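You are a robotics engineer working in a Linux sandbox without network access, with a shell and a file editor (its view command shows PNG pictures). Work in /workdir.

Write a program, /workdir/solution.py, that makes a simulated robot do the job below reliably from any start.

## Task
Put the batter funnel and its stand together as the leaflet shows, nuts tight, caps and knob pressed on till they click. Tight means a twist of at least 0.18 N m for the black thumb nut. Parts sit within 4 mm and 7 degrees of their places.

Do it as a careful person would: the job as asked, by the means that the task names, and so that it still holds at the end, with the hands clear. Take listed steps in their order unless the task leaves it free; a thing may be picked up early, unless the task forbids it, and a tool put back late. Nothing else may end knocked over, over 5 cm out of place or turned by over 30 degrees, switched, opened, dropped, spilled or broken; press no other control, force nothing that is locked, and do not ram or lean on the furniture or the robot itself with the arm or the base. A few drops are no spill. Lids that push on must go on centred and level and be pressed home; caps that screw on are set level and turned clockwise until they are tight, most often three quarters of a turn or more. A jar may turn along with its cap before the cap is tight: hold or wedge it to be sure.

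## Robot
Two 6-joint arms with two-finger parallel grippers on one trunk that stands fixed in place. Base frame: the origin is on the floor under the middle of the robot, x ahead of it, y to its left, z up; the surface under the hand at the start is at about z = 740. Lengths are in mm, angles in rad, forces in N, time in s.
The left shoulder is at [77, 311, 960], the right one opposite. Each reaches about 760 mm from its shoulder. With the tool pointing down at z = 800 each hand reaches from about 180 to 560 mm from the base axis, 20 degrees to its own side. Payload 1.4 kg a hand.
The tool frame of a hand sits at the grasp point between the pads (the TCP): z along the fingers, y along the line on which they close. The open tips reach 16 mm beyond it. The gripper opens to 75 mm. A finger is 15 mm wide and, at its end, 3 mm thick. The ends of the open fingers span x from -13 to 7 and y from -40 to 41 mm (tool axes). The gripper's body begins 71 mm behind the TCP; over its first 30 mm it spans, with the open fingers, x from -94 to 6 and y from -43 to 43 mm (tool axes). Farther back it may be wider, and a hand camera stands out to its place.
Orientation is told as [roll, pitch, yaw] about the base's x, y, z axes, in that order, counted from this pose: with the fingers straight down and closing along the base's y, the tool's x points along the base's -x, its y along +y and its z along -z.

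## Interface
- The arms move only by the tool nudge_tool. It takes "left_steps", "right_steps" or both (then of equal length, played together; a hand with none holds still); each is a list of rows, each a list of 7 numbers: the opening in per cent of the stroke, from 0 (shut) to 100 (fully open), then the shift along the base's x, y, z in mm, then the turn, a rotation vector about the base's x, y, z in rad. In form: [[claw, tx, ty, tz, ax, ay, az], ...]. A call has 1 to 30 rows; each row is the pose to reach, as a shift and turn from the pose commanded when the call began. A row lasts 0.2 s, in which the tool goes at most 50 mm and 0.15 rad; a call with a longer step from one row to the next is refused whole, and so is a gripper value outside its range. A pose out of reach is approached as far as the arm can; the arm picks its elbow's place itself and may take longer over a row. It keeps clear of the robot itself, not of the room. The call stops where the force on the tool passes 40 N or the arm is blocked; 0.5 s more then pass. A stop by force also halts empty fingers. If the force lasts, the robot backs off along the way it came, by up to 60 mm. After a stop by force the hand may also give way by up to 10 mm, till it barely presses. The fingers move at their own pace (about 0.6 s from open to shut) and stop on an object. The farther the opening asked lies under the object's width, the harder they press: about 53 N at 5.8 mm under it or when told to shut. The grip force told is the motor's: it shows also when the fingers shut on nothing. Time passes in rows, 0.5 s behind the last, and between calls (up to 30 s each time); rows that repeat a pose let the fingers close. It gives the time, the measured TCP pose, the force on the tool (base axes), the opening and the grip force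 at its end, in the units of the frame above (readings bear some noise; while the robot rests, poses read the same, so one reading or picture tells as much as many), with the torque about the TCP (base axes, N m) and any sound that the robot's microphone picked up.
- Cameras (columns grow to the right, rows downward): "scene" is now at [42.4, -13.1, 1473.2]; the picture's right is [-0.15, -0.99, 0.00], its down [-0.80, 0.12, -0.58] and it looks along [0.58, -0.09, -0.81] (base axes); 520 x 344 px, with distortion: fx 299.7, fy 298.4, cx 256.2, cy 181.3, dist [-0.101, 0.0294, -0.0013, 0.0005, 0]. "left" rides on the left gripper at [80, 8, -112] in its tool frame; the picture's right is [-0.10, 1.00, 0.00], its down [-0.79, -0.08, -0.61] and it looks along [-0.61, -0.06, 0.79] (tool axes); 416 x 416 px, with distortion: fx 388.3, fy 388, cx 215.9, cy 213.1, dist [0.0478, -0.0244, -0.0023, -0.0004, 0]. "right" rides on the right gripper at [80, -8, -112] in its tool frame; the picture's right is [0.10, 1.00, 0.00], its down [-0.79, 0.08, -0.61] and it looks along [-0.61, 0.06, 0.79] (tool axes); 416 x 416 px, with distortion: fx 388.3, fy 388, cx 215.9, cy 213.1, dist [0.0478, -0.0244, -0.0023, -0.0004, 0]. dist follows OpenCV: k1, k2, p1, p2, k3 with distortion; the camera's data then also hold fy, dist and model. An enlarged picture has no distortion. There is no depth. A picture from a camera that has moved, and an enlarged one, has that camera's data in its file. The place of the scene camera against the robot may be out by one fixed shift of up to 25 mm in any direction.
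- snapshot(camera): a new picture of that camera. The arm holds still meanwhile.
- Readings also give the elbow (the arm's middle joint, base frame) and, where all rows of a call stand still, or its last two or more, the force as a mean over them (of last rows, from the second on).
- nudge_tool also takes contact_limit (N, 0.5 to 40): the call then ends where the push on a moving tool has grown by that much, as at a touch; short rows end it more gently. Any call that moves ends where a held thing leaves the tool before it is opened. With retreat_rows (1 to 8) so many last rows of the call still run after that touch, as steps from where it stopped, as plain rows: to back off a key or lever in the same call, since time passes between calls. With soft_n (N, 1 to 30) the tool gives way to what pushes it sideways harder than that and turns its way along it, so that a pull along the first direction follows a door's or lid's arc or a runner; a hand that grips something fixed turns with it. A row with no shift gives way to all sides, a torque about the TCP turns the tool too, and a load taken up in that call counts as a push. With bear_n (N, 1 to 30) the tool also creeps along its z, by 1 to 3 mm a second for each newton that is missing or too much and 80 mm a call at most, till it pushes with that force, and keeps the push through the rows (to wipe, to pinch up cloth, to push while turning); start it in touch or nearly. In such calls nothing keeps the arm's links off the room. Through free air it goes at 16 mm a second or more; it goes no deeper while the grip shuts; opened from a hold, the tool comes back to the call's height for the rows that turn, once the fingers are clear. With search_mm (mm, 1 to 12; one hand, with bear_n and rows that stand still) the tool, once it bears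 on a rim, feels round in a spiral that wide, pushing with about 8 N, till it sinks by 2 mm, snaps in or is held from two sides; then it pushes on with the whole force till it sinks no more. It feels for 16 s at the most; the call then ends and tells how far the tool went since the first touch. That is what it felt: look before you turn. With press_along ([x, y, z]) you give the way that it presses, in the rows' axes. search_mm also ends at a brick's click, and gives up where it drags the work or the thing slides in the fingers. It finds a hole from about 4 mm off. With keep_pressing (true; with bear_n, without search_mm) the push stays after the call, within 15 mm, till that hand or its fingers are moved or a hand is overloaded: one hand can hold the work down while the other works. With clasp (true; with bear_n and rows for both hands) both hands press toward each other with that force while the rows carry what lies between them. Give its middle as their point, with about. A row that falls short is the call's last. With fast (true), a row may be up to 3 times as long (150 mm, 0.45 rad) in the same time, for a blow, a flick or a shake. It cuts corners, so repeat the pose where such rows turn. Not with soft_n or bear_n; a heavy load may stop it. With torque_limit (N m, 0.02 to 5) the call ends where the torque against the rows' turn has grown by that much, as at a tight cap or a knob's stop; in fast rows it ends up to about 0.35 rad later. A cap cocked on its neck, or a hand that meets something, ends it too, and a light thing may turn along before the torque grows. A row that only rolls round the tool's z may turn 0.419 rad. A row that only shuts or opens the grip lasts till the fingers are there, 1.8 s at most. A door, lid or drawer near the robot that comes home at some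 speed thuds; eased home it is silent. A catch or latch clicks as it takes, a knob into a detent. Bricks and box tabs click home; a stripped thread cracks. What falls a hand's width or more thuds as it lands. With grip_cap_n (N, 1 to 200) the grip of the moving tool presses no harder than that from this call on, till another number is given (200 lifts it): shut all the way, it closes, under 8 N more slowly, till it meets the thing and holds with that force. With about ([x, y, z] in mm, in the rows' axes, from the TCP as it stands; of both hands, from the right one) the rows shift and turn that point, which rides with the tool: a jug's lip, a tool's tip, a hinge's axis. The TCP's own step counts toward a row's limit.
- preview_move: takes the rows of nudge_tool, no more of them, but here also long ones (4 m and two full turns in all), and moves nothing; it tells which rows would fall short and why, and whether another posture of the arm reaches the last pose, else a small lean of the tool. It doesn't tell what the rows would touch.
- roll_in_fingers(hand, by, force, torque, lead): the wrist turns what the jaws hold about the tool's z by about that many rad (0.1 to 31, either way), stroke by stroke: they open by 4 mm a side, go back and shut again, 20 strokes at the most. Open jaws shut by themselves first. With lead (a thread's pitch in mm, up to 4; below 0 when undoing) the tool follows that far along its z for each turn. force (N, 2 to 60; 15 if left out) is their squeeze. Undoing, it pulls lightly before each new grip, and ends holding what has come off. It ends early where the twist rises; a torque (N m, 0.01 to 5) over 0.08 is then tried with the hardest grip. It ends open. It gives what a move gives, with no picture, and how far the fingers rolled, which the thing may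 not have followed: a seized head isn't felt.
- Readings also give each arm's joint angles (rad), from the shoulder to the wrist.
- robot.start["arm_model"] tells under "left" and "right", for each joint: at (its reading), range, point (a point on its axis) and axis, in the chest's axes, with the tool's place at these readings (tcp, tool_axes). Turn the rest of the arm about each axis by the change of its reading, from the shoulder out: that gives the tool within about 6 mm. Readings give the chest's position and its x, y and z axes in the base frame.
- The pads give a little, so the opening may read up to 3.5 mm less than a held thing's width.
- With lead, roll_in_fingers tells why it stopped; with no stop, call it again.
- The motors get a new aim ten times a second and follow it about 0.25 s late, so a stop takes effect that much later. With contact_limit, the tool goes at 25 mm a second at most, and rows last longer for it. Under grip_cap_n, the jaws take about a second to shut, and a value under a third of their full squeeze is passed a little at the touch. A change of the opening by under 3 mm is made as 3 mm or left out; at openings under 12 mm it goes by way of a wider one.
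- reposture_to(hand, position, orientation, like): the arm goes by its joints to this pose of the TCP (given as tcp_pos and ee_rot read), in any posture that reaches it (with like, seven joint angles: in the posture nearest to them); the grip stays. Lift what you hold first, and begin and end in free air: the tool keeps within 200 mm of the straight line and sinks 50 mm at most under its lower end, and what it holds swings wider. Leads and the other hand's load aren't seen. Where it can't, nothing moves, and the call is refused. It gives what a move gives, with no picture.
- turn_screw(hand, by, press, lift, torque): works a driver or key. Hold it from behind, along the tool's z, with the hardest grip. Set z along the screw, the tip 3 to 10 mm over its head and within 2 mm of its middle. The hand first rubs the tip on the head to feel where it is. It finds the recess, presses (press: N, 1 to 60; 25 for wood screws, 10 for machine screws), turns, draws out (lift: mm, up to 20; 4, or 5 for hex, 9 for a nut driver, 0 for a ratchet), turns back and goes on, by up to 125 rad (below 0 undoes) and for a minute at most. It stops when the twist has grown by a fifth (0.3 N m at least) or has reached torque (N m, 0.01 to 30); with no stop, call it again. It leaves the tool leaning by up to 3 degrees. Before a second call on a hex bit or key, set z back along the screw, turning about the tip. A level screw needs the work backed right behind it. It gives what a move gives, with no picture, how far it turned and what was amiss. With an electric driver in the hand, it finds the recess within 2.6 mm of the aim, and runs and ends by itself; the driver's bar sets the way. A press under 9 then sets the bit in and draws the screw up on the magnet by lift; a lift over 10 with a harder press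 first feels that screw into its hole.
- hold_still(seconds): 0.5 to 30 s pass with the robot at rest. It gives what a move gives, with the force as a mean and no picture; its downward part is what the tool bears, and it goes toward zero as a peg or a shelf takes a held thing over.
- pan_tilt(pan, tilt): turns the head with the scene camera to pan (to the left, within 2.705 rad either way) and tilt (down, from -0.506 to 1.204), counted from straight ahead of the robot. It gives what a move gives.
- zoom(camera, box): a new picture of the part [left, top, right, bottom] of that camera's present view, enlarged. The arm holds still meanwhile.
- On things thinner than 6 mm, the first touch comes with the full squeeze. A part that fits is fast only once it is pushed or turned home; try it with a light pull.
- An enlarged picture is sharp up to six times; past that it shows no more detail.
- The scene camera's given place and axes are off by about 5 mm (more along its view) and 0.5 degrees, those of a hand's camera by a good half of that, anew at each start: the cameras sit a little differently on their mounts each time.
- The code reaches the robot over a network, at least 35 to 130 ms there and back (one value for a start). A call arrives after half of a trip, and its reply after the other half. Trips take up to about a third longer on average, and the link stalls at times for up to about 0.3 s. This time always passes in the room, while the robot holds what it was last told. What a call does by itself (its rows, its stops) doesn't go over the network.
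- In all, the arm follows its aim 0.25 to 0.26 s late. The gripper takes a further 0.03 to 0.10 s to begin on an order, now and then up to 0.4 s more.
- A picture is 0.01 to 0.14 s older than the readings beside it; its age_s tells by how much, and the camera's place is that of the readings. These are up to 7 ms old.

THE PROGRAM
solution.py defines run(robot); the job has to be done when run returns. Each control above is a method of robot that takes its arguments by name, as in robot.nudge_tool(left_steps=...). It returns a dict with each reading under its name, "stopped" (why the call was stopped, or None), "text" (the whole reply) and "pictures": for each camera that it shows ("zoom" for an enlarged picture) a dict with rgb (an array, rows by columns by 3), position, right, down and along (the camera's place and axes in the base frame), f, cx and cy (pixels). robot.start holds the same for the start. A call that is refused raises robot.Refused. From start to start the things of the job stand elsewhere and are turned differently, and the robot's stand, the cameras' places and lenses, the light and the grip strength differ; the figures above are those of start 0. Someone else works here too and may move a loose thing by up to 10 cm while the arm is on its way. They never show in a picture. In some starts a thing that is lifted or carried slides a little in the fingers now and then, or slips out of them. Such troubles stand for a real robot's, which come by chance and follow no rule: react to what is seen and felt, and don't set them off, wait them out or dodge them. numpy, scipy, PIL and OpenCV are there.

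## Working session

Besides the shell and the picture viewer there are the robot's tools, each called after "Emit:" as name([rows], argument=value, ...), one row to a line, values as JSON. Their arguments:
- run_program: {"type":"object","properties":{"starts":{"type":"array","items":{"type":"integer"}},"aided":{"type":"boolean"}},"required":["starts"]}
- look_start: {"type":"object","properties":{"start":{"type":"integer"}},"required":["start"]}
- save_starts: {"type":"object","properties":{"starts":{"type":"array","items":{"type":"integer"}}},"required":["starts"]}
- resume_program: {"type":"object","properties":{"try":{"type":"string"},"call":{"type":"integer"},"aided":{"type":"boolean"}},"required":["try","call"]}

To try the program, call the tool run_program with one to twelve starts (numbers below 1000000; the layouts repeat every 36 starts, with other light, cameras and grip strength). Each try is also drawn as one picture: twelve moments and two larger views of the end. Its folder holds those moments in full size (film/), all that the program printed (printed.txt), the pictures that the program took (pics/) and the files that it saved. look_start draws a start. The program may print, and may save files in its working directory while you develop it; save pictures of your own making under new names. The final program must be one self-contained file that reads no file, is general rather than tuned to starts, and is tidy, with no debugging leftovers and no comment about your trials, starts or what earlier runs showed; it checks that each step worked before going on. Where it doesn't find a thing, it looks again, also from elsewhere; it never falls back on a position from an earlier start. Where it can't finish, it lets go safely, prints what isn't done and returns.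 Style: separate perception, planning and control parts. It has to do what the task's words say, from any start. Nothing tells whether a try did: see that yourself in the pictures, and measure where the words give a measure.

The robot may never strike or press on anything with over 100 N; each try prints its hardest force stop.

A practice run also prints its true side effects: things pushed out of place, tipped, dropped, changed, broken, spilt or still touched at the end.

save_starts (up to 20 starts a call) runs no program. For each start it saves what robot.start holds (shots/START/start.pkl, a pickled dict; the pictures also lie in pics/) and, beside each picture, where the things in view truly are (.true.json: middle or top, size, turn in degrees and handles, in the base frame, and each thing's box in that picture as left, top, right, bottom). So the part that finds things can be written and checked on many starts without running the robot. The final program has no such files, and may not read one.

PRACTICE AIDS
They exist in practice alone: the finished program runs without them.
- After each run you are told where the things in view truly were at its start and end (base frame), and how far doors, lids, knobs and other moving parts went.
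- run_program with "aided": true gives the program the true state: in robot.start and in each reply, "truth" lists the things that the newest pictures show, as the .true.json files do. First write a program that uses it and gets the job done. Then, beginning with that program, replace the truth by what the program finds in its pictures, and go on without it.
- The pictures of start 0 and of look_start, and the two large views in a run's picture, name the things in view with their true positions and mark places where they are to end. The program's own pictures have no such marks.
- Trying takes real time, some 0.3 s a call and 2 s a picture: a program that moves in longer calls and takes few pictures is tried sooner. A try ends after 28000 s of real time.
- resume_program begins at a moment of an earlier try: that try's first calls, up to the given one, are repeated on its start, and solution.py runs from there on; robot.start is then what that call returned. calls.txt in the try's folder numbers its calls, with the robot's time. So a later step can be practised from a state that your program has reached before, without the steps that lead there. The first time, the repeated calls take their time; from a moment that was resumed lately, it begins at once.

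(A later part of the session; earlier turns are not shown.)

View /workdir/runs/044_start12/film.png

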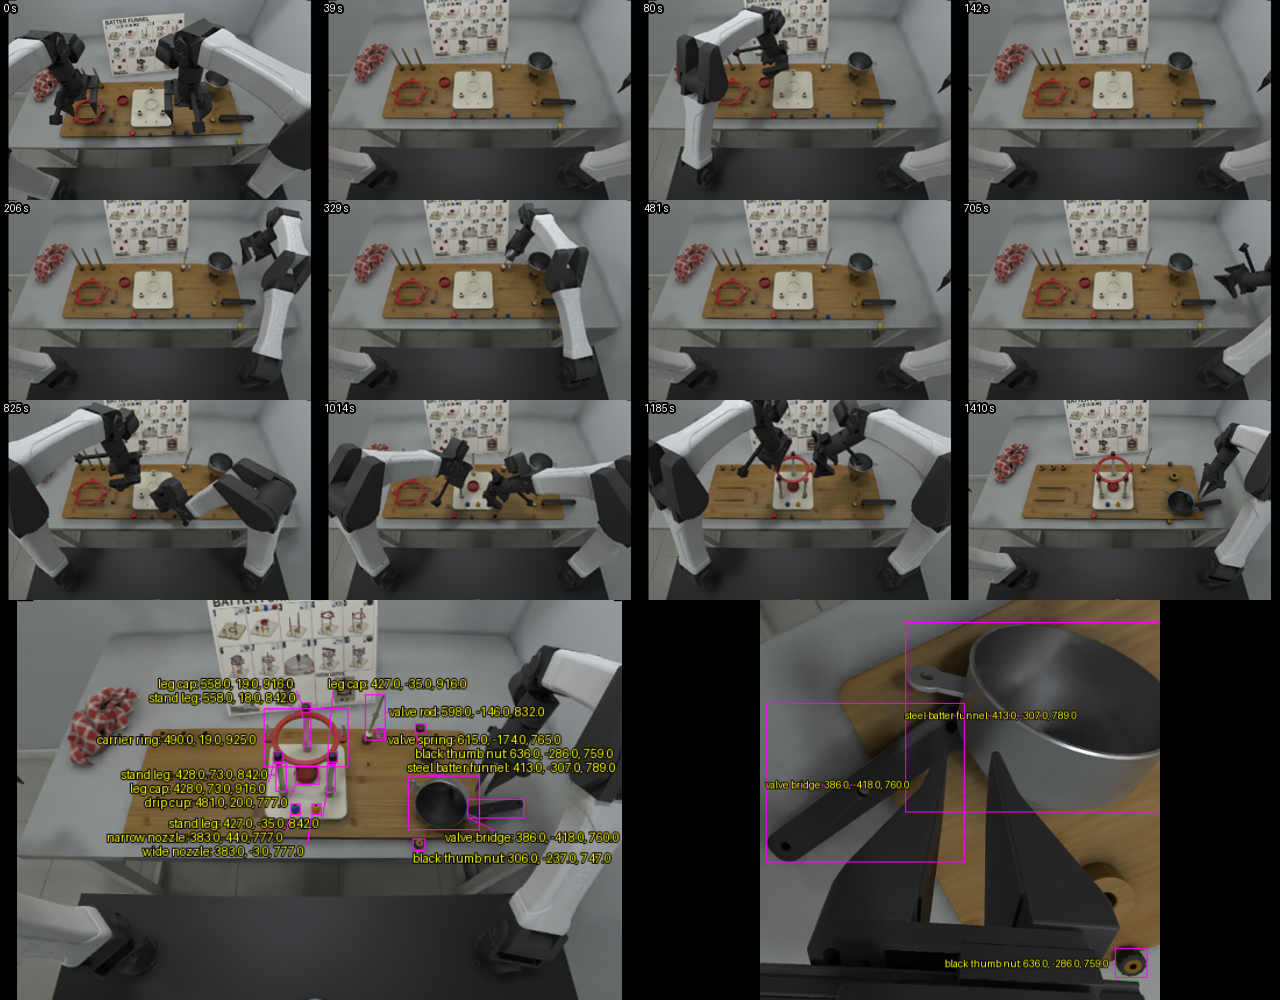

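```bash
cd /workdir && wc -l src/*.py && cat src/j_job.py
```

```text
   251 src/a_geometry.py
   265 src/b_shapes.py
    90 src/c_kinematics.py
   170 src/d_belief.py
   253 src/e_matching.py
   347 src/f_finding.py
   250 src/g_scene.py
   375 src/h_planning.py
   299 src/i_control.py
   655 src/j_job.py
  2955 total
# ======================================================================================
# Control: getting the bearings and finding the parts
# ======================================================================================

PARKED = {"left": np.array([0.75, 0.0, 1.62, 1.23, 0, 0]), "right": np.array([-0.75, 0.0, 1.62, 1.23, 0, 0])}


class Scout:
    """Moves the arms about by free ways, and takes the cameras to where there is something to learn."""

    def __init__(self, robot):
        self.rig = Rig(robot)
        self.scene = Scene(self.rig)

    def room(self, hand, wider=0.0, others_way=()):
        """What the hand has to keep clear of, the other arm among it, now and at the poses of its way."""
        other = self.rig.other(hand)
        q = np.array([other.tool.q, *(other.tool.joints_for(T) for T in others_way)])
        centres, radii = arm_balls(other.tool, q[joint_room(q) > -0.5], other.balls())
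        return Room(hand.tool, hand.balls() + [0, 0, 0, wider], [*self.scene.obstacles(), self.scene.clutter()],
                    (np.vstack(centres), np.tile(radii, len(centres))))

    def try_to_go(self, hand, q, wider=0.0):
        corners = self.room(hand, wider).route(q)
        if corners is not None:
            hand.travel_through(corners)
        return corners is not None

    def park(self, *hands):
        for hand in (*hands, *hands):
            if np.abs(hand.tool.q - PARKED[hand.side]).max() > 0.1:
                self.try_to_go(hand, PARKED[hand.side])

    def find_way(self, hand, q, then=()):
        """As try_to_go, but the other arm makes room for these joint angles and for the poses that follow."""
        if not joint_room(q) > 0:
            return False
        room, ahead = self.room(hand), np.nan_to_num([q, *(hand.tool.joints_for(T) for T in then)])
        if gaps_between(*arm_balls(hand.tool, ahead, room.balls), *room.other).min() > 35 and self.try_to_go(hand, q):
            return True
        self.park(self.rig.other(hand))
        return self.try_to_go(hand, q)

    def go(self, hand, q, then=()):
        if not self.find_way(hand, q, then):
            raise Trouble(f"the {hand.side} arm has no free way")

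    def prepare(self):
        """Find the board, the parts and the errors of cameras and arms."""
        rig, scene = self.rig, self.scene
        for hand in rig.hands:
            tips = Body(rig.belief, OPEN_FINGERTIPS, np.eye(4), FIXED, hand.tool)
            hand.travel_through([PARKED[hand.side]])
            scene.look(hand, [tips]).accept(0.35)
        if not any(self.find_plate(pan, tilt) for pan, tilt in ((0.0, 1.1), (0.2, 1.0), (-0.2, 1.0), (0.0, 1.2))):
            raise Trouble("the board with the foot plate isn't in sight")
        scene.survey()
        for hand in rig.hands:
            self.calibrate(hand)
        self.explore(KINDS.values())

    def find_plate(self, pan, tilt):
        rig, scene = self.rig, self.scene
        board = find_board(rig.turn_head(pan, tilt))
        if board is None:
            return False
        rig.base.reset(inverse(board), spread([15, 15, 3], [0.002, 0.002, 0.03]))
        return all(scene.look(rig, [scene.plate, scene.board], points).accept()
                   for points in (None, apply(scene.plate.T, PLATE.corners)))

    def calibrate(self, hand):
        """Learn the arm's errors from views of the plate in varied postures."""
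        tools, q = camera_poses(hand.tool, hand.camera.value, self.scene.plate.T[:3, 3], (300, 380, 460), (-0.2, 0.2, 0.6))
        self.park(self.rig.other(hand))
        q = q[(self.room(hand, 25).gaps(q) > 20) & (np.abs(q[:, 5]) < 1.6) & (tools[:, 2, 3] > 880)]
        seen = []
        for _ in range(9):
            if len(q) and len(seen) < 5:
                goal = q[cdist(q, seen).min(1).argmax() if seen else np.abs(q[:, 4:]).sum(1).argmin()]
                if self.try_to_go(hand, goal, 25.0 if len(seen) < 2 else 5.0) and self.scene.look(hand, [self.scene.plate]).accept(0.5):
                    seen.append(goal)
                q = q[np.abs(q - goal).max(1) > 0.2]
        if len(seen) < 3:
            raise Trouble(f"the {hand.side} camera doesn't find the plate")

    def peer(self, points, bodies, favourite=None):
        """Bring a hand's camera to where it sees these points past the bodies. Returns that hand, or None."""
        views = [(worth + 0.1 * (hand is favourite), hand, q) for hand in self.rig.hands
                 for worth, q in open_views(hand, self.room(hand), points, bodies)]
        for _, hand, q in sorted(views, key=lambda view: -view[0])[:3]:
            self.park(self.rig.other(hand))
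            hand.opening = FULL_OPENING
            if self.try_to_go(hand, q):
                return hand
        return None

    def explore(self, kinds):
        """While parts of these kinds are missing, look for them with the hands' cameras."""
        scene = self.scene
        hints = [spot for _, kind, spot in sorted(scene.hints, key=lambda hint: -hint[0]) if kind in kinds and scene.missing(kind)]
        sweep = [np.array([x, y, BOARD_Z]) for x in (-190, 190, 0) for y in (-90, 90, 270, 450, -270, -450)]
        seen = []
        for focus in hints[:3] + sweep:
            if any(map(scene.missing, kinds)) and all(np.linalg.norm(focus - other) > 50 for other in seen):
                seen.append(focus)
                hand = self.peer(focus + [(x, y, 3) for x in (-15, 15) for y in (-70, 0, 70)], scene.obstacles())
                if hand is not None:
                    scene.scan(hand, [zoom_box(hand.view(), focus, 120)])

    def study(self, part, favourite=None):
        """Check from the best side how a loose part and its neighbours lie. Returns whether a camera got there."""
        scene = self.scene
        hand = self.peer(part.points, scene.obstacles(part), favourite)
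        for other in scene.known() if hand else []:
            near = other.state == "loose" and np.linalg.norm(other.middle - part.middle) < 60
            if other is part or near and scene.in_sight(other, hand.camera.T[:3, 3]):
                scene.inspect(hand, other)
        return hand is not None

    def search(self, kinds):
        self.park(*self.rig.hands)
        self.scene.survey()
        self.explore(kinds)

    def find(self, kind):
        """The loose parts of a kind. The large parts have to be known too, as they stand in the way."""
        scene = self.scene
        scene.recheck([part for part in scene.known() if part.state == "loose" and (part.kind is kind or part.kind.large)])
        wanted = [k for k in KINDS.values() if k.large or k is kind]
        if any(map(scene.missing, wanted)):
            self.search(wanted)
        if not scene.loose(kind):
            raise Trouble("it is nowhere to be seen")
        return scene.loose(kind)


# ======================================================================================
# Control: taking parts up and setting them down
# ======================================================================================


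class Porter(Scout):
    """Takes parts up, if need be by way of stopovers on the board, till a hand holds them as their place needs."""

    def reach(self, hand, part, grips, T, also=(), **options):
        return Reach(hand.tool, part.kind, grips, T, self.scene.floors, [*self.scene.obstacles(part), *also], **options)

    def ways(self, parts, place, grips, with_stopovers, caution):
        """For each part: the cost of the best way to the place, its first move and the stopover where that ends."""
        awkward = np.where((grips.pitch > -0.4) & (grips.pitch < 1.7), 1.5 * np.abs(grips.pitch - place.pitch), np.inf)

        def stop(part, T, leeway=0.0, **options):
            reaches = [self.reach(hand, part, grips, T, caution=caution, **options) for hand in self.rig.hands]
            return Stop(reaches, T, leeway)

        goal = stop(parts[0], self.scene.target(place), lift=place.clear, extra=awkward, firm=place.finish == "click")
        stopovers = [stop(parts[0], *rest) for rest in resting_places(self.scene, parts[0])] if with_stopovers else []
        for part in parts:
            start = stop(part, part.T, extra=2.0 * part.failed_grips(grips))
            cost, hand, tool, first = cheapest_way(start, stopovers, goal, grips.row)
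            if hand is not None:
                yield cost, part, self.rig.hands[hand], tool, None if first is goal else first

    def plan(self, parts, place):
        """The part to take, the hand and the tool's pose for it, and where to rest it if it can't go straight home."""
        for with_stopovers, spare, caution in LEVELS_OF_CARE:
            grips = grips_for(parts[0].kind, spare)
            ways = list(self.ways(parts, place, grips, with_stopovers, caution))
            if ways:
                cost, part, hand, tool, stopover = min(ways, key=lambda way: way[0])
                trace('plan', part.kind.name, hand.side, cost, np.degrees(np.arccos(-tool[2, 2])).round(), spare, caution, stopover is None, part.middle, np.degrees(np.arccos(part.T[2, 2].clip(-1, 1))).round())  #DEV
                hand.get_ready(grips)
                return part, hand, tool, [(stopover.T, stopover.leeway)] if stopover else []
        return None

    def plan_rescue(self, parts):
        """The like for getting a small part out of a tight spot with any grip, and resting it where there is room."""
        for part in [part for part in parts if not part.kind.large]:
            for grips in [grips_for(part.kind, 7.0), *(slanted_grips(part.kind, slant) for slant in SLANTS)]:
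                reaches = [self.reach(hand, part, grips, part.T, extra=2.0 * part.failed_grips(grips), caution=0.7)
                           for hand in self.rig.hands]
                options = [(reach.best(), reach.least.min(), hand) for reach, hand in zip(reaches, self.rig.hands)]
                tool, _, hand = min(options, key=lambda option: option[1])
                if tool is not None:
                    trace('plan rescue', part.kind.name, hand.side, grips.opening, np.degrees(np.arccos(-tool[2, 2])).round(), part.middle)  #DEV
                    hand.get_ready(grips)
                    return part, hand, tool, [rest for rest in resting_places(self.scene, part) if rest[0][2, 2] > 0.9]
        raise Trouble("no hand can bring it to its place")

    def will_be_barred(self, part):
        """Whether the stand, built up to where this part comes in, will leave no good grip on it."""
        stand = self.scene.stand_before(part.kind)
        return all(self.reach(hand, part, grips_for(part.kind, spare), part.T, caution=1.2, also=stand).best() is None
                   for spare in (14.0, 7.0) for hand in self.rig.hands)

    def candidates(self, place):
        """The loose parts that can fill a place. One that lies askew at the place has to be taken first."""
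        parts = self.find(KINDS[place.kind])
        return [part for part in parts if np.linalg.norm(self.scene.error(part, place)[:3]) < 20] or parts

    def fetch(self, place):
        """Get a part for this place into a hand, and return that hand."""
        for _ in range(8):
            parts = self.candidates(place)
            plan = self.plan(parts, place)
            if plan is None:
                for part in parts:
                    self.study(part)
                parts = self.candidates(place)
                plan = self.plan(parts, place) or self.plan_rescue(parts)
            part, hand, tool, rests = plan
            if self.pick(hand, part, tool):
                if not rests:
                    return hand
                self.set_down(hand, rests)
        raise Trouble("it can't be taken as its place needs")

    def approach(self, hand, tool):
        hand.opening = hand.span
        self.go(hand, hand.tool.joints_for(way_out(tool)[-1]), [tool])

    def pick(self, hand, part, tool):
        """Look at the part from close by and take it. Returns False if it lies otherwise than was planned for."""
        kind, planned, grip = part.kind, part.T, inverse(part.T) @ tool
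        hidden = not kind.large and not self.scene.in_sight(part, apply(way_out(tool)[-1], hand.camera.value[:3, 3]))
        studied = hidden and self.study(part, hand)
        if not studied:
            self.approach(hand, tool)
            self.scene.inspect(hand, part)
        if part.state != "loose":
            raise Trouble("it isn't where it was seen")
        T = kind.aligned(part.T, planned)
        check = self.reach(hand, part, grips_like(grip, hand.span), T, caution=0.3).is_free(0, 0)
        if not check or angle_between(T[:3, 2], planned[:3, 2]) > 0.25 or np.linalg.norm((T @ grip - tool)[:3, 3]) > 15:
            return False
        if studied:
            self.approach(hand, T @ grip)
        hand.slide(way_out(T @ grip)[3:0:-1])
        hand.steer(way_out(T @ grip)[1], PAD, 25, 1.2)
        fit = self.scene.look(hand, [part], part.corners, 8, part.play([4, 4, 0.5], 0.02))
        if not fit.accept(0.3) and fit.length > 25:
            self.back_off(hand)
            raise Trouble("it has gone from between the fingers")
        tool = roomiest(kind.aligned(part.T, T) @ grip, hand.span, self.scene.obstacles())
        hand.steer(moved(tool, 10 * EZ), PAD, 25, 1.2)
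        hand.slide([moved(tool, 2 * EZ)], 5, free=False)
        hand.steer(tool, PAD, 25, 1.0, 2)
        if np.linalg.norm(hand.offset(tool, PAD)[:3]) > 6:
            part.tried.append(grip)
            hand.relax()
            self.back_off(hand)
            raise Trouble("the fingers don't get round it")
        hand.shut(kind.squeeze)
        trace('grip', hand.width, self.rig.reply[hand.side + '_gripper_force'])  #DEV
        hand.load, part.state = part, "held"
        part.hand_over(hand.tool, part.play(1.0, 0.03, about=apply(inverse(part.T) @ tool, PAD)))
        part.value = moved(part.value, -apply(inverse(hand.T) @ tool, PAD)[1] * EY)
        if not hand.holds:
            part.tried.append(grip)
            self.let_go(hand)
            raise Trouble("the fingers missed it")
        hand.slide([moved(hand.T, 32 * EZ)])
        self.check_load(hand)
        return True

    def check_load(self, hand, slack=1.0):
        """Measure how the held part sits in the fingers; it may have slid or turned between the pads."""
        part = hand.load
        part.loosen(part.slip(hand, slack))
        if hand.holds:
            return self.scene.look(hand, [part], part.corners, 12, part.slip(hand, 4.0)).accept(0.4)
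        raise Trouble("it has slipped out of the fingers")

    def landings(self, hand, rests):
        """Poses of the held part and of the tool for setting it down, the best first."""
< truncated lines 288-370 >
...rt.slip(hand, slack))
        hand.tool.forget(0.8, 1.5)
        self.scene.sway(place, slack)
        return self.sight(eyes, part, place, part.slip(hand, 4.0))

    def bring(self, hand, place):
        """Hold the part over its place and measure it there. Returns the cameras that watch it."""
        part, scene = hand.load, self.scene
        if np.linalg.norm(scene.error(part, place)[:2]) < 12 and scene.error(part, place)[2] < place.clear:
            hand.slide([moved(hand.T, (place.clear - scene.error(part, place)[2]) * EZ)])
        grips = grips_like(inverse(part.value), hand.span)
        tool = self.reach(hand, part, grips, scene.target(place), lift=place.clear, caution=0.3,
                          firm=place.finish == "click").best()
        if tool is None:
            raise Trouble("this grip doesn't reach its place")
        self.go(hand, hand.tool.joints_for(moved(tool, place.clear * EZ)), [tool])
        if part.T[2, 2] < 0:
            part.reset(part.T @ part.kind.symmetries[-1], FIXED, hand.tool)
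        eyes = self.watch(hand, part, place, way_out(tool)[::2])
        if not self.sight_load(hand, eyes, place, 1.0):
            raise Trouble("it can't be made out in the fingers")
        return eyes

    def over(self, part, place, height, aside=(0, 0)):
        """The tool's pose that has the held part this high over its place."""
        return moved(self.scene.target(place, part), [*aside, height]) @ inverse(part.value)

    def insert(self, hand, place, eyes):
        """Lower the held part until it is engaged and goes no further."""
        part, depth = hand.load, min(place.entry - place.stop, 6.0)
        for aside in ASIDE:
            hand.slide([self.over(part, place, place.entry + 8)], free=False)
            hand.steer(self.over(part, place, place.entry + 6), apply(part.value, place.tip), place.lever, 1.2, 3)
            self.sight_load(hand, eyes, place, 0.3)
            hand.steer(self.over(part, place, place.entry + 2.5, aside), apply(part.value, place.tip), place.lever, 0.6)
            hand.slide([self.over(part, place, place.entry - depth - 2, aside)], 2.5, free=False)
            trace('entered', self.scene.error(part, place))  #DEV
            if self.scene.error(part, place)[2] < place.entry - depth / 2:
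                for push in (2, 5, 8):
                    hand.slide([self.over(part, place, place.stop - push)], 6, free=False)
                    self.sight_load(hand, eyes, place, 0.4)
                    trace('down', self.scene.error(part, place), self.rig.reply[hand.side + '_wrist_force'])  #DEV
                    if self.rig.clicked or self.scene.error(part, place)[2] < place.stop + 2:
                        return
        hand.slide([self.over(part, place, place.clear)], free=False)
        raise Trouble("it doesn't go in")

    def pressing_pose(self, part):
        """The hand, its pose and its point for pressing with shut fingertips on a part's top."""
        top, options = apply(part.T, part.shape.high * EZ), []
        heading, pitch = (a.ravel() for a in np.meshgrid(np.arange(18) * np.pi / 9, np.arange(0.1, 1.1, 0.1)))
        R, tip = tool_axes(heading, pitch), np.array([FINGER_BACK - 1, 0, 16])
        tools = pose(R, top - R @ tip)
        for hand in self.rig.hands:
            q = hand.tool.rough_joints_for(way_out(tools)[[0, -1]])
            room = Room(hand.tool, hand_balls(0), self.scene.obstacles(part))
            options += [(strain(q[:, k], 0.1).mean() + softness(q[0, k]) / 2, hand, tools[k])
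                        for k in np.flatnonzero(joint_room(q).min(0) > 0.1) if room.gaps(q[:, k]).min() > 5]
        if not options:
            raise Trouble("no hand has room to press on it")
        return *min(options, key=lambda option: option[0])[1:], tip

    def click(self, place):
        """If the part hasn't clicked yet, press on its top with shut fingertips, a little against its lean."""
        if self.rig.clicked:
            return
        part = self.scene.fitted[place.name]
        hand, tool, tip = self.pressing_pose(part)
        hand.opening = 30.0
        self.go(hand, hand.tool.joints_for(way_out(tool)[-1]), [tool])
        eyes = self.watch(hand, part, place, [tool])
        for force, rocking in ((28, 0), (33, 3), (36, 5)):
            self.verify(eyes, part, place, place.stop, 0.35)
            top = apply(part.T, part.shape.high * EZ) - 20 * part.T[:3, 2] * [1, 1, 0]
            hand.shut(50)
            if hand.land(moved(tool, top - apply(tool, tip)), tip):
                hand.press(force, tip, rocking)
                trace('press', force, self.rig.clicked, self.rig.reply[hand.side + '_wrist_force'])  #DEV
            hand.slide([moved(hand.T, 8 * EZ)])
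            hand.opening = 30.0
            self.back_off(hand)
            if self.rig.clicked:
                return
        raise Trouble("it doesn't click")

    def turning_arc(self, part, place):
        """The hand that can turn a nut farthest in one stroke, and the tool's poses in it, told from the nut's place."""
        grips, home = turning_grips(part.kind), pose(p=self.scene.target(place)[:3, 3])
        reaches = [(hand, self.reach(hand, part, grips, home, lift=10.0)) for hand in self.rig.hands]
        options = [(hand, reach.arc(grip), pitch) for hand, reach in reaches for grip, pitch in enumerate(grips.pitch)]
        hand, arc, _ = max(options, key=lambda option: len(option[1]) - abs(option[2] - 0.7))
        if len(arc) < 4:
            raise Trouble("no hand has room to turn it")
        trace('arc', hand.side, len(arc), _)  #DEV
        hand.get_ready(grips)
        return hand, inverse(home) @ arc

    def stroke(self, hand, arc, firmly):
        """Grip the nut and turn it along the arc. Returns whether it resisted."""
        hand.steer(arc[0], PAD, 25, 1.2, 3, heights=0.7)
        hand.shut(50 if firmly else 18)
        if not hand.holds:
            raise Trouble("the fingers missed it")
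        before, count = hand.torque[2], 9 if firmly else 2
        path = [hand.tool.joints_for(moved(between(a, b, k / count), -1 * EZ))
                for a, b in zip(arc, arc[1:]) for k in range(1, count + 1)]
        stopped = hand.follow(path, False, expected="torque", torque_limit=0.25 if firmly else 0.12)
        resisted = stopped or hand.torque[2] - before > 0.26
        trace('stroke', firmly, len(arc), resisted, hand.torque[2] - before, hand.width, self.rig.reply[hand.side + '_wrist_force'])  #DEV
        hand.open(hand.span)
        return resisted

    def screw(self, place):
        """Turn a nut that sits on its stud, stroke by stroke, till it has twice withstood a firm twist."""
        part, scene = self.scene.fitted[place.name], self.scene
        hand, arc = self.turning_arc(part, place)

        def round_nut():
            return moved(arc, [*part.middle[:2], scene.target(place)[2, 3]])

        self.park(self.rig.other(hand))
        hand.opening = hand.span
        self.go(hand, hand.tool.joints_for(way_out(round_nut()[0])[2]), round_nut())
        resisted, tight = False, 0
        for count in range(60):
            firmly = resisted or count > 30 and count % 3 == 0
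            first, steps = ((len(arc) - 4) // 2, 4) if firmly else (0, len(arc))
            here = (arc[:, :3, :3] * hand.T[:3, :3]).sum((1, 2)).argmax()
            hand.slide(round_nut()[np.linspace(here, first, abs(here - first) + 1, dtype=int)], 30)
            scene.sway(place, 0.5)
            part.loosen(part.play([0.2, 0.2, 0.5], 0.003))
            self.sight([hand], part, place)
            resisted = self.stroke(hand, round_nut()[first:first + steps], firmly)
            tight = tight + 1 if resisted and firmly else 0
            part.value = moved(part.value, -np.clip(scene.error(part, place)[2], 0, steps / 24) * EZ)
            trace('nut', count, self.scene.error(part, place))  #DEV
            if tight == 2:
                self.back_off(hand)
                return self.verify([hand, self.rig], part, place, -1.5)
        raise Trouble("it doesn't get tight")

    def verify(self, eyes, part, place, height, lean=0.15):
        """Check that a part that has been let go sits at its place, at most so high. Returns its height there."""
        part.loosen(part.play(1.0, 0.02, about=place.tip))
        self.scene.sway(place, 0.5)
        if not self.sight(eyes, part, place, part.play(5.0, 0.15)):
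            raise Gone("it isn't seen at its place")
        error = self.scene.error(part, place)
        trace('verify', place.name, error)  #DEV
        if np.hypot(*error[:2]) > 3.5 + 8 * error[3] or error[2] + place.lever * error[3] > height + 3.5 or error[3] > lean:
            raise Trouble("it doesn't sit right")
        return error[2]

    def reconsider(self, place):
        """Look from two new sides at a part that was left at its place, and return how high it sits.

        If it lies askew or has gone, it no longer counts as fitted, and the height is infinite.
        """
        scene, part = self.scene, self.scene.fitted[place.name]
        self.park(*self.rig.hands)
        eyes = list(dict.fromkeys(self.watch(hand, part, place, [])[1] for hand in self.rig.hands))
        state = "missing"
        for start in (moved(scene.target(place, part), place.stop / 2 * EZ), part.T):
            if state == "missing":
                part.reset(start, part.play(1.5, 0.03, about=place.tip), scene.fitted[place.carrier])
                try:
                    return self.verify(eyes, part, place, place.stop + 1, 0.3 if place.finish == "click" else 0.15)
                except Trouble as trouble:
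                    state = "missing" if isinstance(trouble, Gone) else "loose"
        scene.fitted.pop(place.name).state = state
        return np.inf

    def seat(self, place):
        """Bring a part to its place and let it go there. One that has clicked on is never lifted again."""
        hand = next((hand for hand in self.rig.hands if hand.load), None)
        if hand is None:
            hand, self.rig.clicked = self.fetch(place), False
        part, eyes = hand.load, []
        if not self.rig.clicked:
            eyes = self.bring(hand, place)
            self.insert(hand, place, eyes)
        for force in (17, 26, 32):
            if place.finish == "click" and not self.rig.clicked:
                hand.press(force, apply(part.value, part.shape.middle))
                trace('press', force, self.rig.clicked, self.rig.reply[hand.side + '_wrist_force'])  #DEV
        self.let_go(hand, leave=False)
        self.scene.install(part, place)
        self.back_off(hand)
        if not self.rig.clicked:
            self.verify(eyes, part, place, place.stop)


# ======================================================================================
# The job
# ======================================================================================


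ATTEMPTS = 12


class Job(Fitter):
    def __init__(self, robot):
        super().__init__(robot)
        self.done = []

    def recover(self, keep_load):
        """After a trouble: find out what the hands still hold, and get them clear."""
        for hand in self.rig.hands:
            part = hand.load
            if part is None and hand.opening == 0:
                hand.open(hand.span)
            elif part is not None and not hand.holds:
                self.let_go(hand)
                part.state = "missing"
            elif part is not None and not keep_load:
                self.set_down(hand)

    def clear_site(self):
        """Have a close look at small parts in tight spots, and move them into the open while they can be got at."""
        scene, rounds = self.scene, dict.fromkeys(self.scene.parts, 0)
        while True:
            part = next((p for p in scene.known() if not p.kind.large and rounds[p] < 6 and self.will_be_barred(p)), None)
            if part is None:
                return
            rounds[part] += 1
            try:
                self.recover(keep_load=False)
                if rounds[part] % 3 == 1:
                    self.study(part)
                elif part.state == "loose":
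                    part, hand, tool, rests = self.plan_rescue([part])
                    if self.pick(hand, part, tool):
                        self.set_down(hand, rests)
            except Trouble as trouble:
                print(f"{part.kind.name}: {trouble}")
                trace('TROUBLE', part.kind.name, trouble)  #DEV
            if part.state == "missing":
                with suppress(Trouble):
                    self.search([part.kind])

    def complete(self, place):
        """Fit a part, and try again after each trouble from where the work then stands."""
        self.rig.clicked = False
        for attempt in range(ATTEMPTS):
            try:
                self.recover(keep_load=attempt % 2 == 1 or self.rig.clicked)
                if place.name in self.scene.fitted and not self.rig.clicked:
                    self.reconsider(place)
                if place.name not in self.scene.fitted:
                    self.seat(place)
                if place.finish != "rest":
                    (self.click if place.finish == "click" else self.screw)(place)
                self.done.append(place)
                return
            except Trouble as trouble:
                print(f"{place.name}: {trouble}")
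                trace('TROUBLE', place.name, trouble)  #DEV
        raise Trouble(f"the {place.name} can't be fitted")

    def mend(self):
        """Put back the caps or the knob that were heard to pop off: those that are gone first, then the highest."""
        heights = {place: self.reconsider(place) for place in self.done if place.finish == "click"}
        popped, self.rig.popped = self.rig.popped, 0
        for place in sorted(heights, key=heights.get, reverse=True):
            self.rig.clicked = False
            if heights[place] == np.inf:
                self.done.remove(place)
                self.complete(place)
            elif popped > 0:
                with suppress(Trouble):
                    self.click(place)
            popped -= self.rig.clicked
        if popped > 0 or self.rig.popped:
            raise Trouble("a cap has popped off and doesn't click on again")

    def finish(self):
        """Let go safely of what is still held, and take the hands away."""
        for hand in self.rig.hands:
            with suppress(Trouble):
                self.recover(keep_load=False)
            with suppress(Trouble):
                self.park(hand)


def run(robot):
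    job = Job(robot)
    try:
        job.prepare()
        job.clear_site()
        for place in PLACES:
            job.complete(place)
            if job.rig.popped:
                job.mend()
    except Trouble as trouble:
        print(f"Stopped: {trouble}. Not done: " + ", ".join(p.name for p in PLACES if p not in job.done))
    else:
        print("The funnel and its stand are put together.")
    job.finish()
```

```bash
cd /workdir && sed -n 284,374p src/j_job.py
```

```text
    def set_down(self, hand, rests=()):
        """Put the held part down on the board, if possible in one of these rests, given as (pose, leeway)."""
        part, kind = hand.load, hand.load.kind
        for rest, tool in itertools.islice(self.landings(hand, rests), 12):
            if self.find_way(hand, hand.tool.joints_for(moved(tool, 28 * EZ)), [tool]):
                trace('set down', kind.name, apply(rest, kind.shape.middle), np.degrees(np.arccos(rest[2, 2].clip(-1, 1))).round(), len(rests))  #DEV
                self.check_load(hand)
                self.lower_to_floor(hand, tool)
                self.let_go(hand)
                R = kind.aligned(rest, part.T)[:3, :3]
                part.lay(kind.centred(R, [*apply(rest, kind.shape.middle)[:2], BOARD_Z + kind.half_height(R)]), (3, 3, 1), 0.05)
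                return
        raise Trouble("there is no room to set it down")

    def lower_to_floor(self, hand, tool):
        """Go down at about this pose till the load, or else a fingertip, touches."""
        balls = hand.balls()
        X = apply(tool, balls[:, :3])
        tool = moved(tool, (self.scene.floor_at(X) - X[:, 2] + balls[:, 3] - 1).max() * EZ)
        hand.slide([moved(tool, 7 * EZ)])
        hand.steer(moved(tool, 4 * EZ), PAD, 25, 1.2, 3)
        hand.slide([moved(tool, -1.5 * EZ)], 2.5, free=False)

    def let_go(self, hand, leave=True):
        part = hand.load
        hand.relax()
        part.hand_over(None, FIXED)
        hand.load, part.state = None, "loose"
        hand.open(hand.span + max(hand.width - part.kind.width, 0))
        if leave:
            self.back_off(hand)

    def back_off(self, hand):
        hand.slide([T for T in way_out(hand.T)[2:] if joint_room(hand.tool.joints_for(T)) > 0])


# ======================================================================================
# Control: fitting the parts
# ======================================================================================

ASIDE = ((0, 0), (0, 0), (1.2, 0), (-0.6, 1), (-0.6, -1), (0, 0), (-1.8, 0), (0.9, 1.6), (0.9, -1.6))


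class Fitter(Porter):
    """Brings a held part to its place, and presses or screws it home."""

    def watch(self, hand, part, place, way):
        """The cameras that are to watch: the hand's own, and the other hand's from the side or else the head's."""
        helper = self.rig.other(hand)
        helper.opening = FULL_OPENING
        room, bodies = self.room(helper, others_way=way), [part, self.scene.fitted[place.carrier]]
        for q in side_views(helper, room, hand.camera.T[:3, 3], apply(part.T, place.tip) - 6 * EZ, bodies, self.scene.blockers())[:3]:
            if self.try_to_go(helper, q):
                return [hand, helper]
        self.park(helper)
        return [hand, self.rig]

    def sight(self, eyes, part, place, jolt=None):
        """Measure the part against what it is to meet. Returns whether it was seen."""
        scene, seen = self.scene, False
        mates = [scene.fitted[name] for name in (place.carrier, *place.guides)]
        for eye in eyes:
            points, margin = part.corners, 14
            if place.lever < 50:
                mouth = apply(scene.target(place), place.tip) + (place.entry - 12) * EZ
                points, margin = [part.T[:3, 3], part.T[:3, 3] + min(part.shape.high[2], 60) * EZ, mouth], part.shape.high[0] + 14
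            fit = scene.look(eye, [part, *mates], points, margin, jolt)
            seen |= (fit.score_of(part) > 0.4 or len(fit.hits.get(part, ())) < 12) and fit.accept(0.4) and fit.score_of(part) > 0.4
        return seen

    def sight_load(self, hand, eyes, place, slack):
        part = hand.load
        if not hand.holds:
            raise Trouble("it has slipped out of the fingers")
        part.loosen(part.slip(hand, slack))
        hand.tool.forget(0.8, 1.5)
        self.scene.sway(place, slack)
        return self.sight(eyes, part, place, part.slip(hand, 4.0))

    def bring(self, hand, place):
        """Hold the part over its place and measure it there. Returns the cameras that watch it."""
        part, scene = hand.load, self.scene
        if np.linalg.norm(scene.error(part, place)[:2]) < 12 and scene.error(part, place)[2] < place.clear:
            hand.slide([moved(hand.T, (place.clear - scene.error(part, place)[2]) * EZ)])
        grips = grips_like(inverse(part.value), hand.span)
        tool = self.reach(hand, part, grips, scene.target(place), lift=place.clear, caution=0.3,
                          firm=place.finish == "click").best()
        if tool is None:
            raise Trouble("this grip doesn't reach its place")
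        self.go(hand, hand.tool.joints_for(moved(tool, place.clear * EZ)), [tool])
        if part.T[2, 2] < 0:
```

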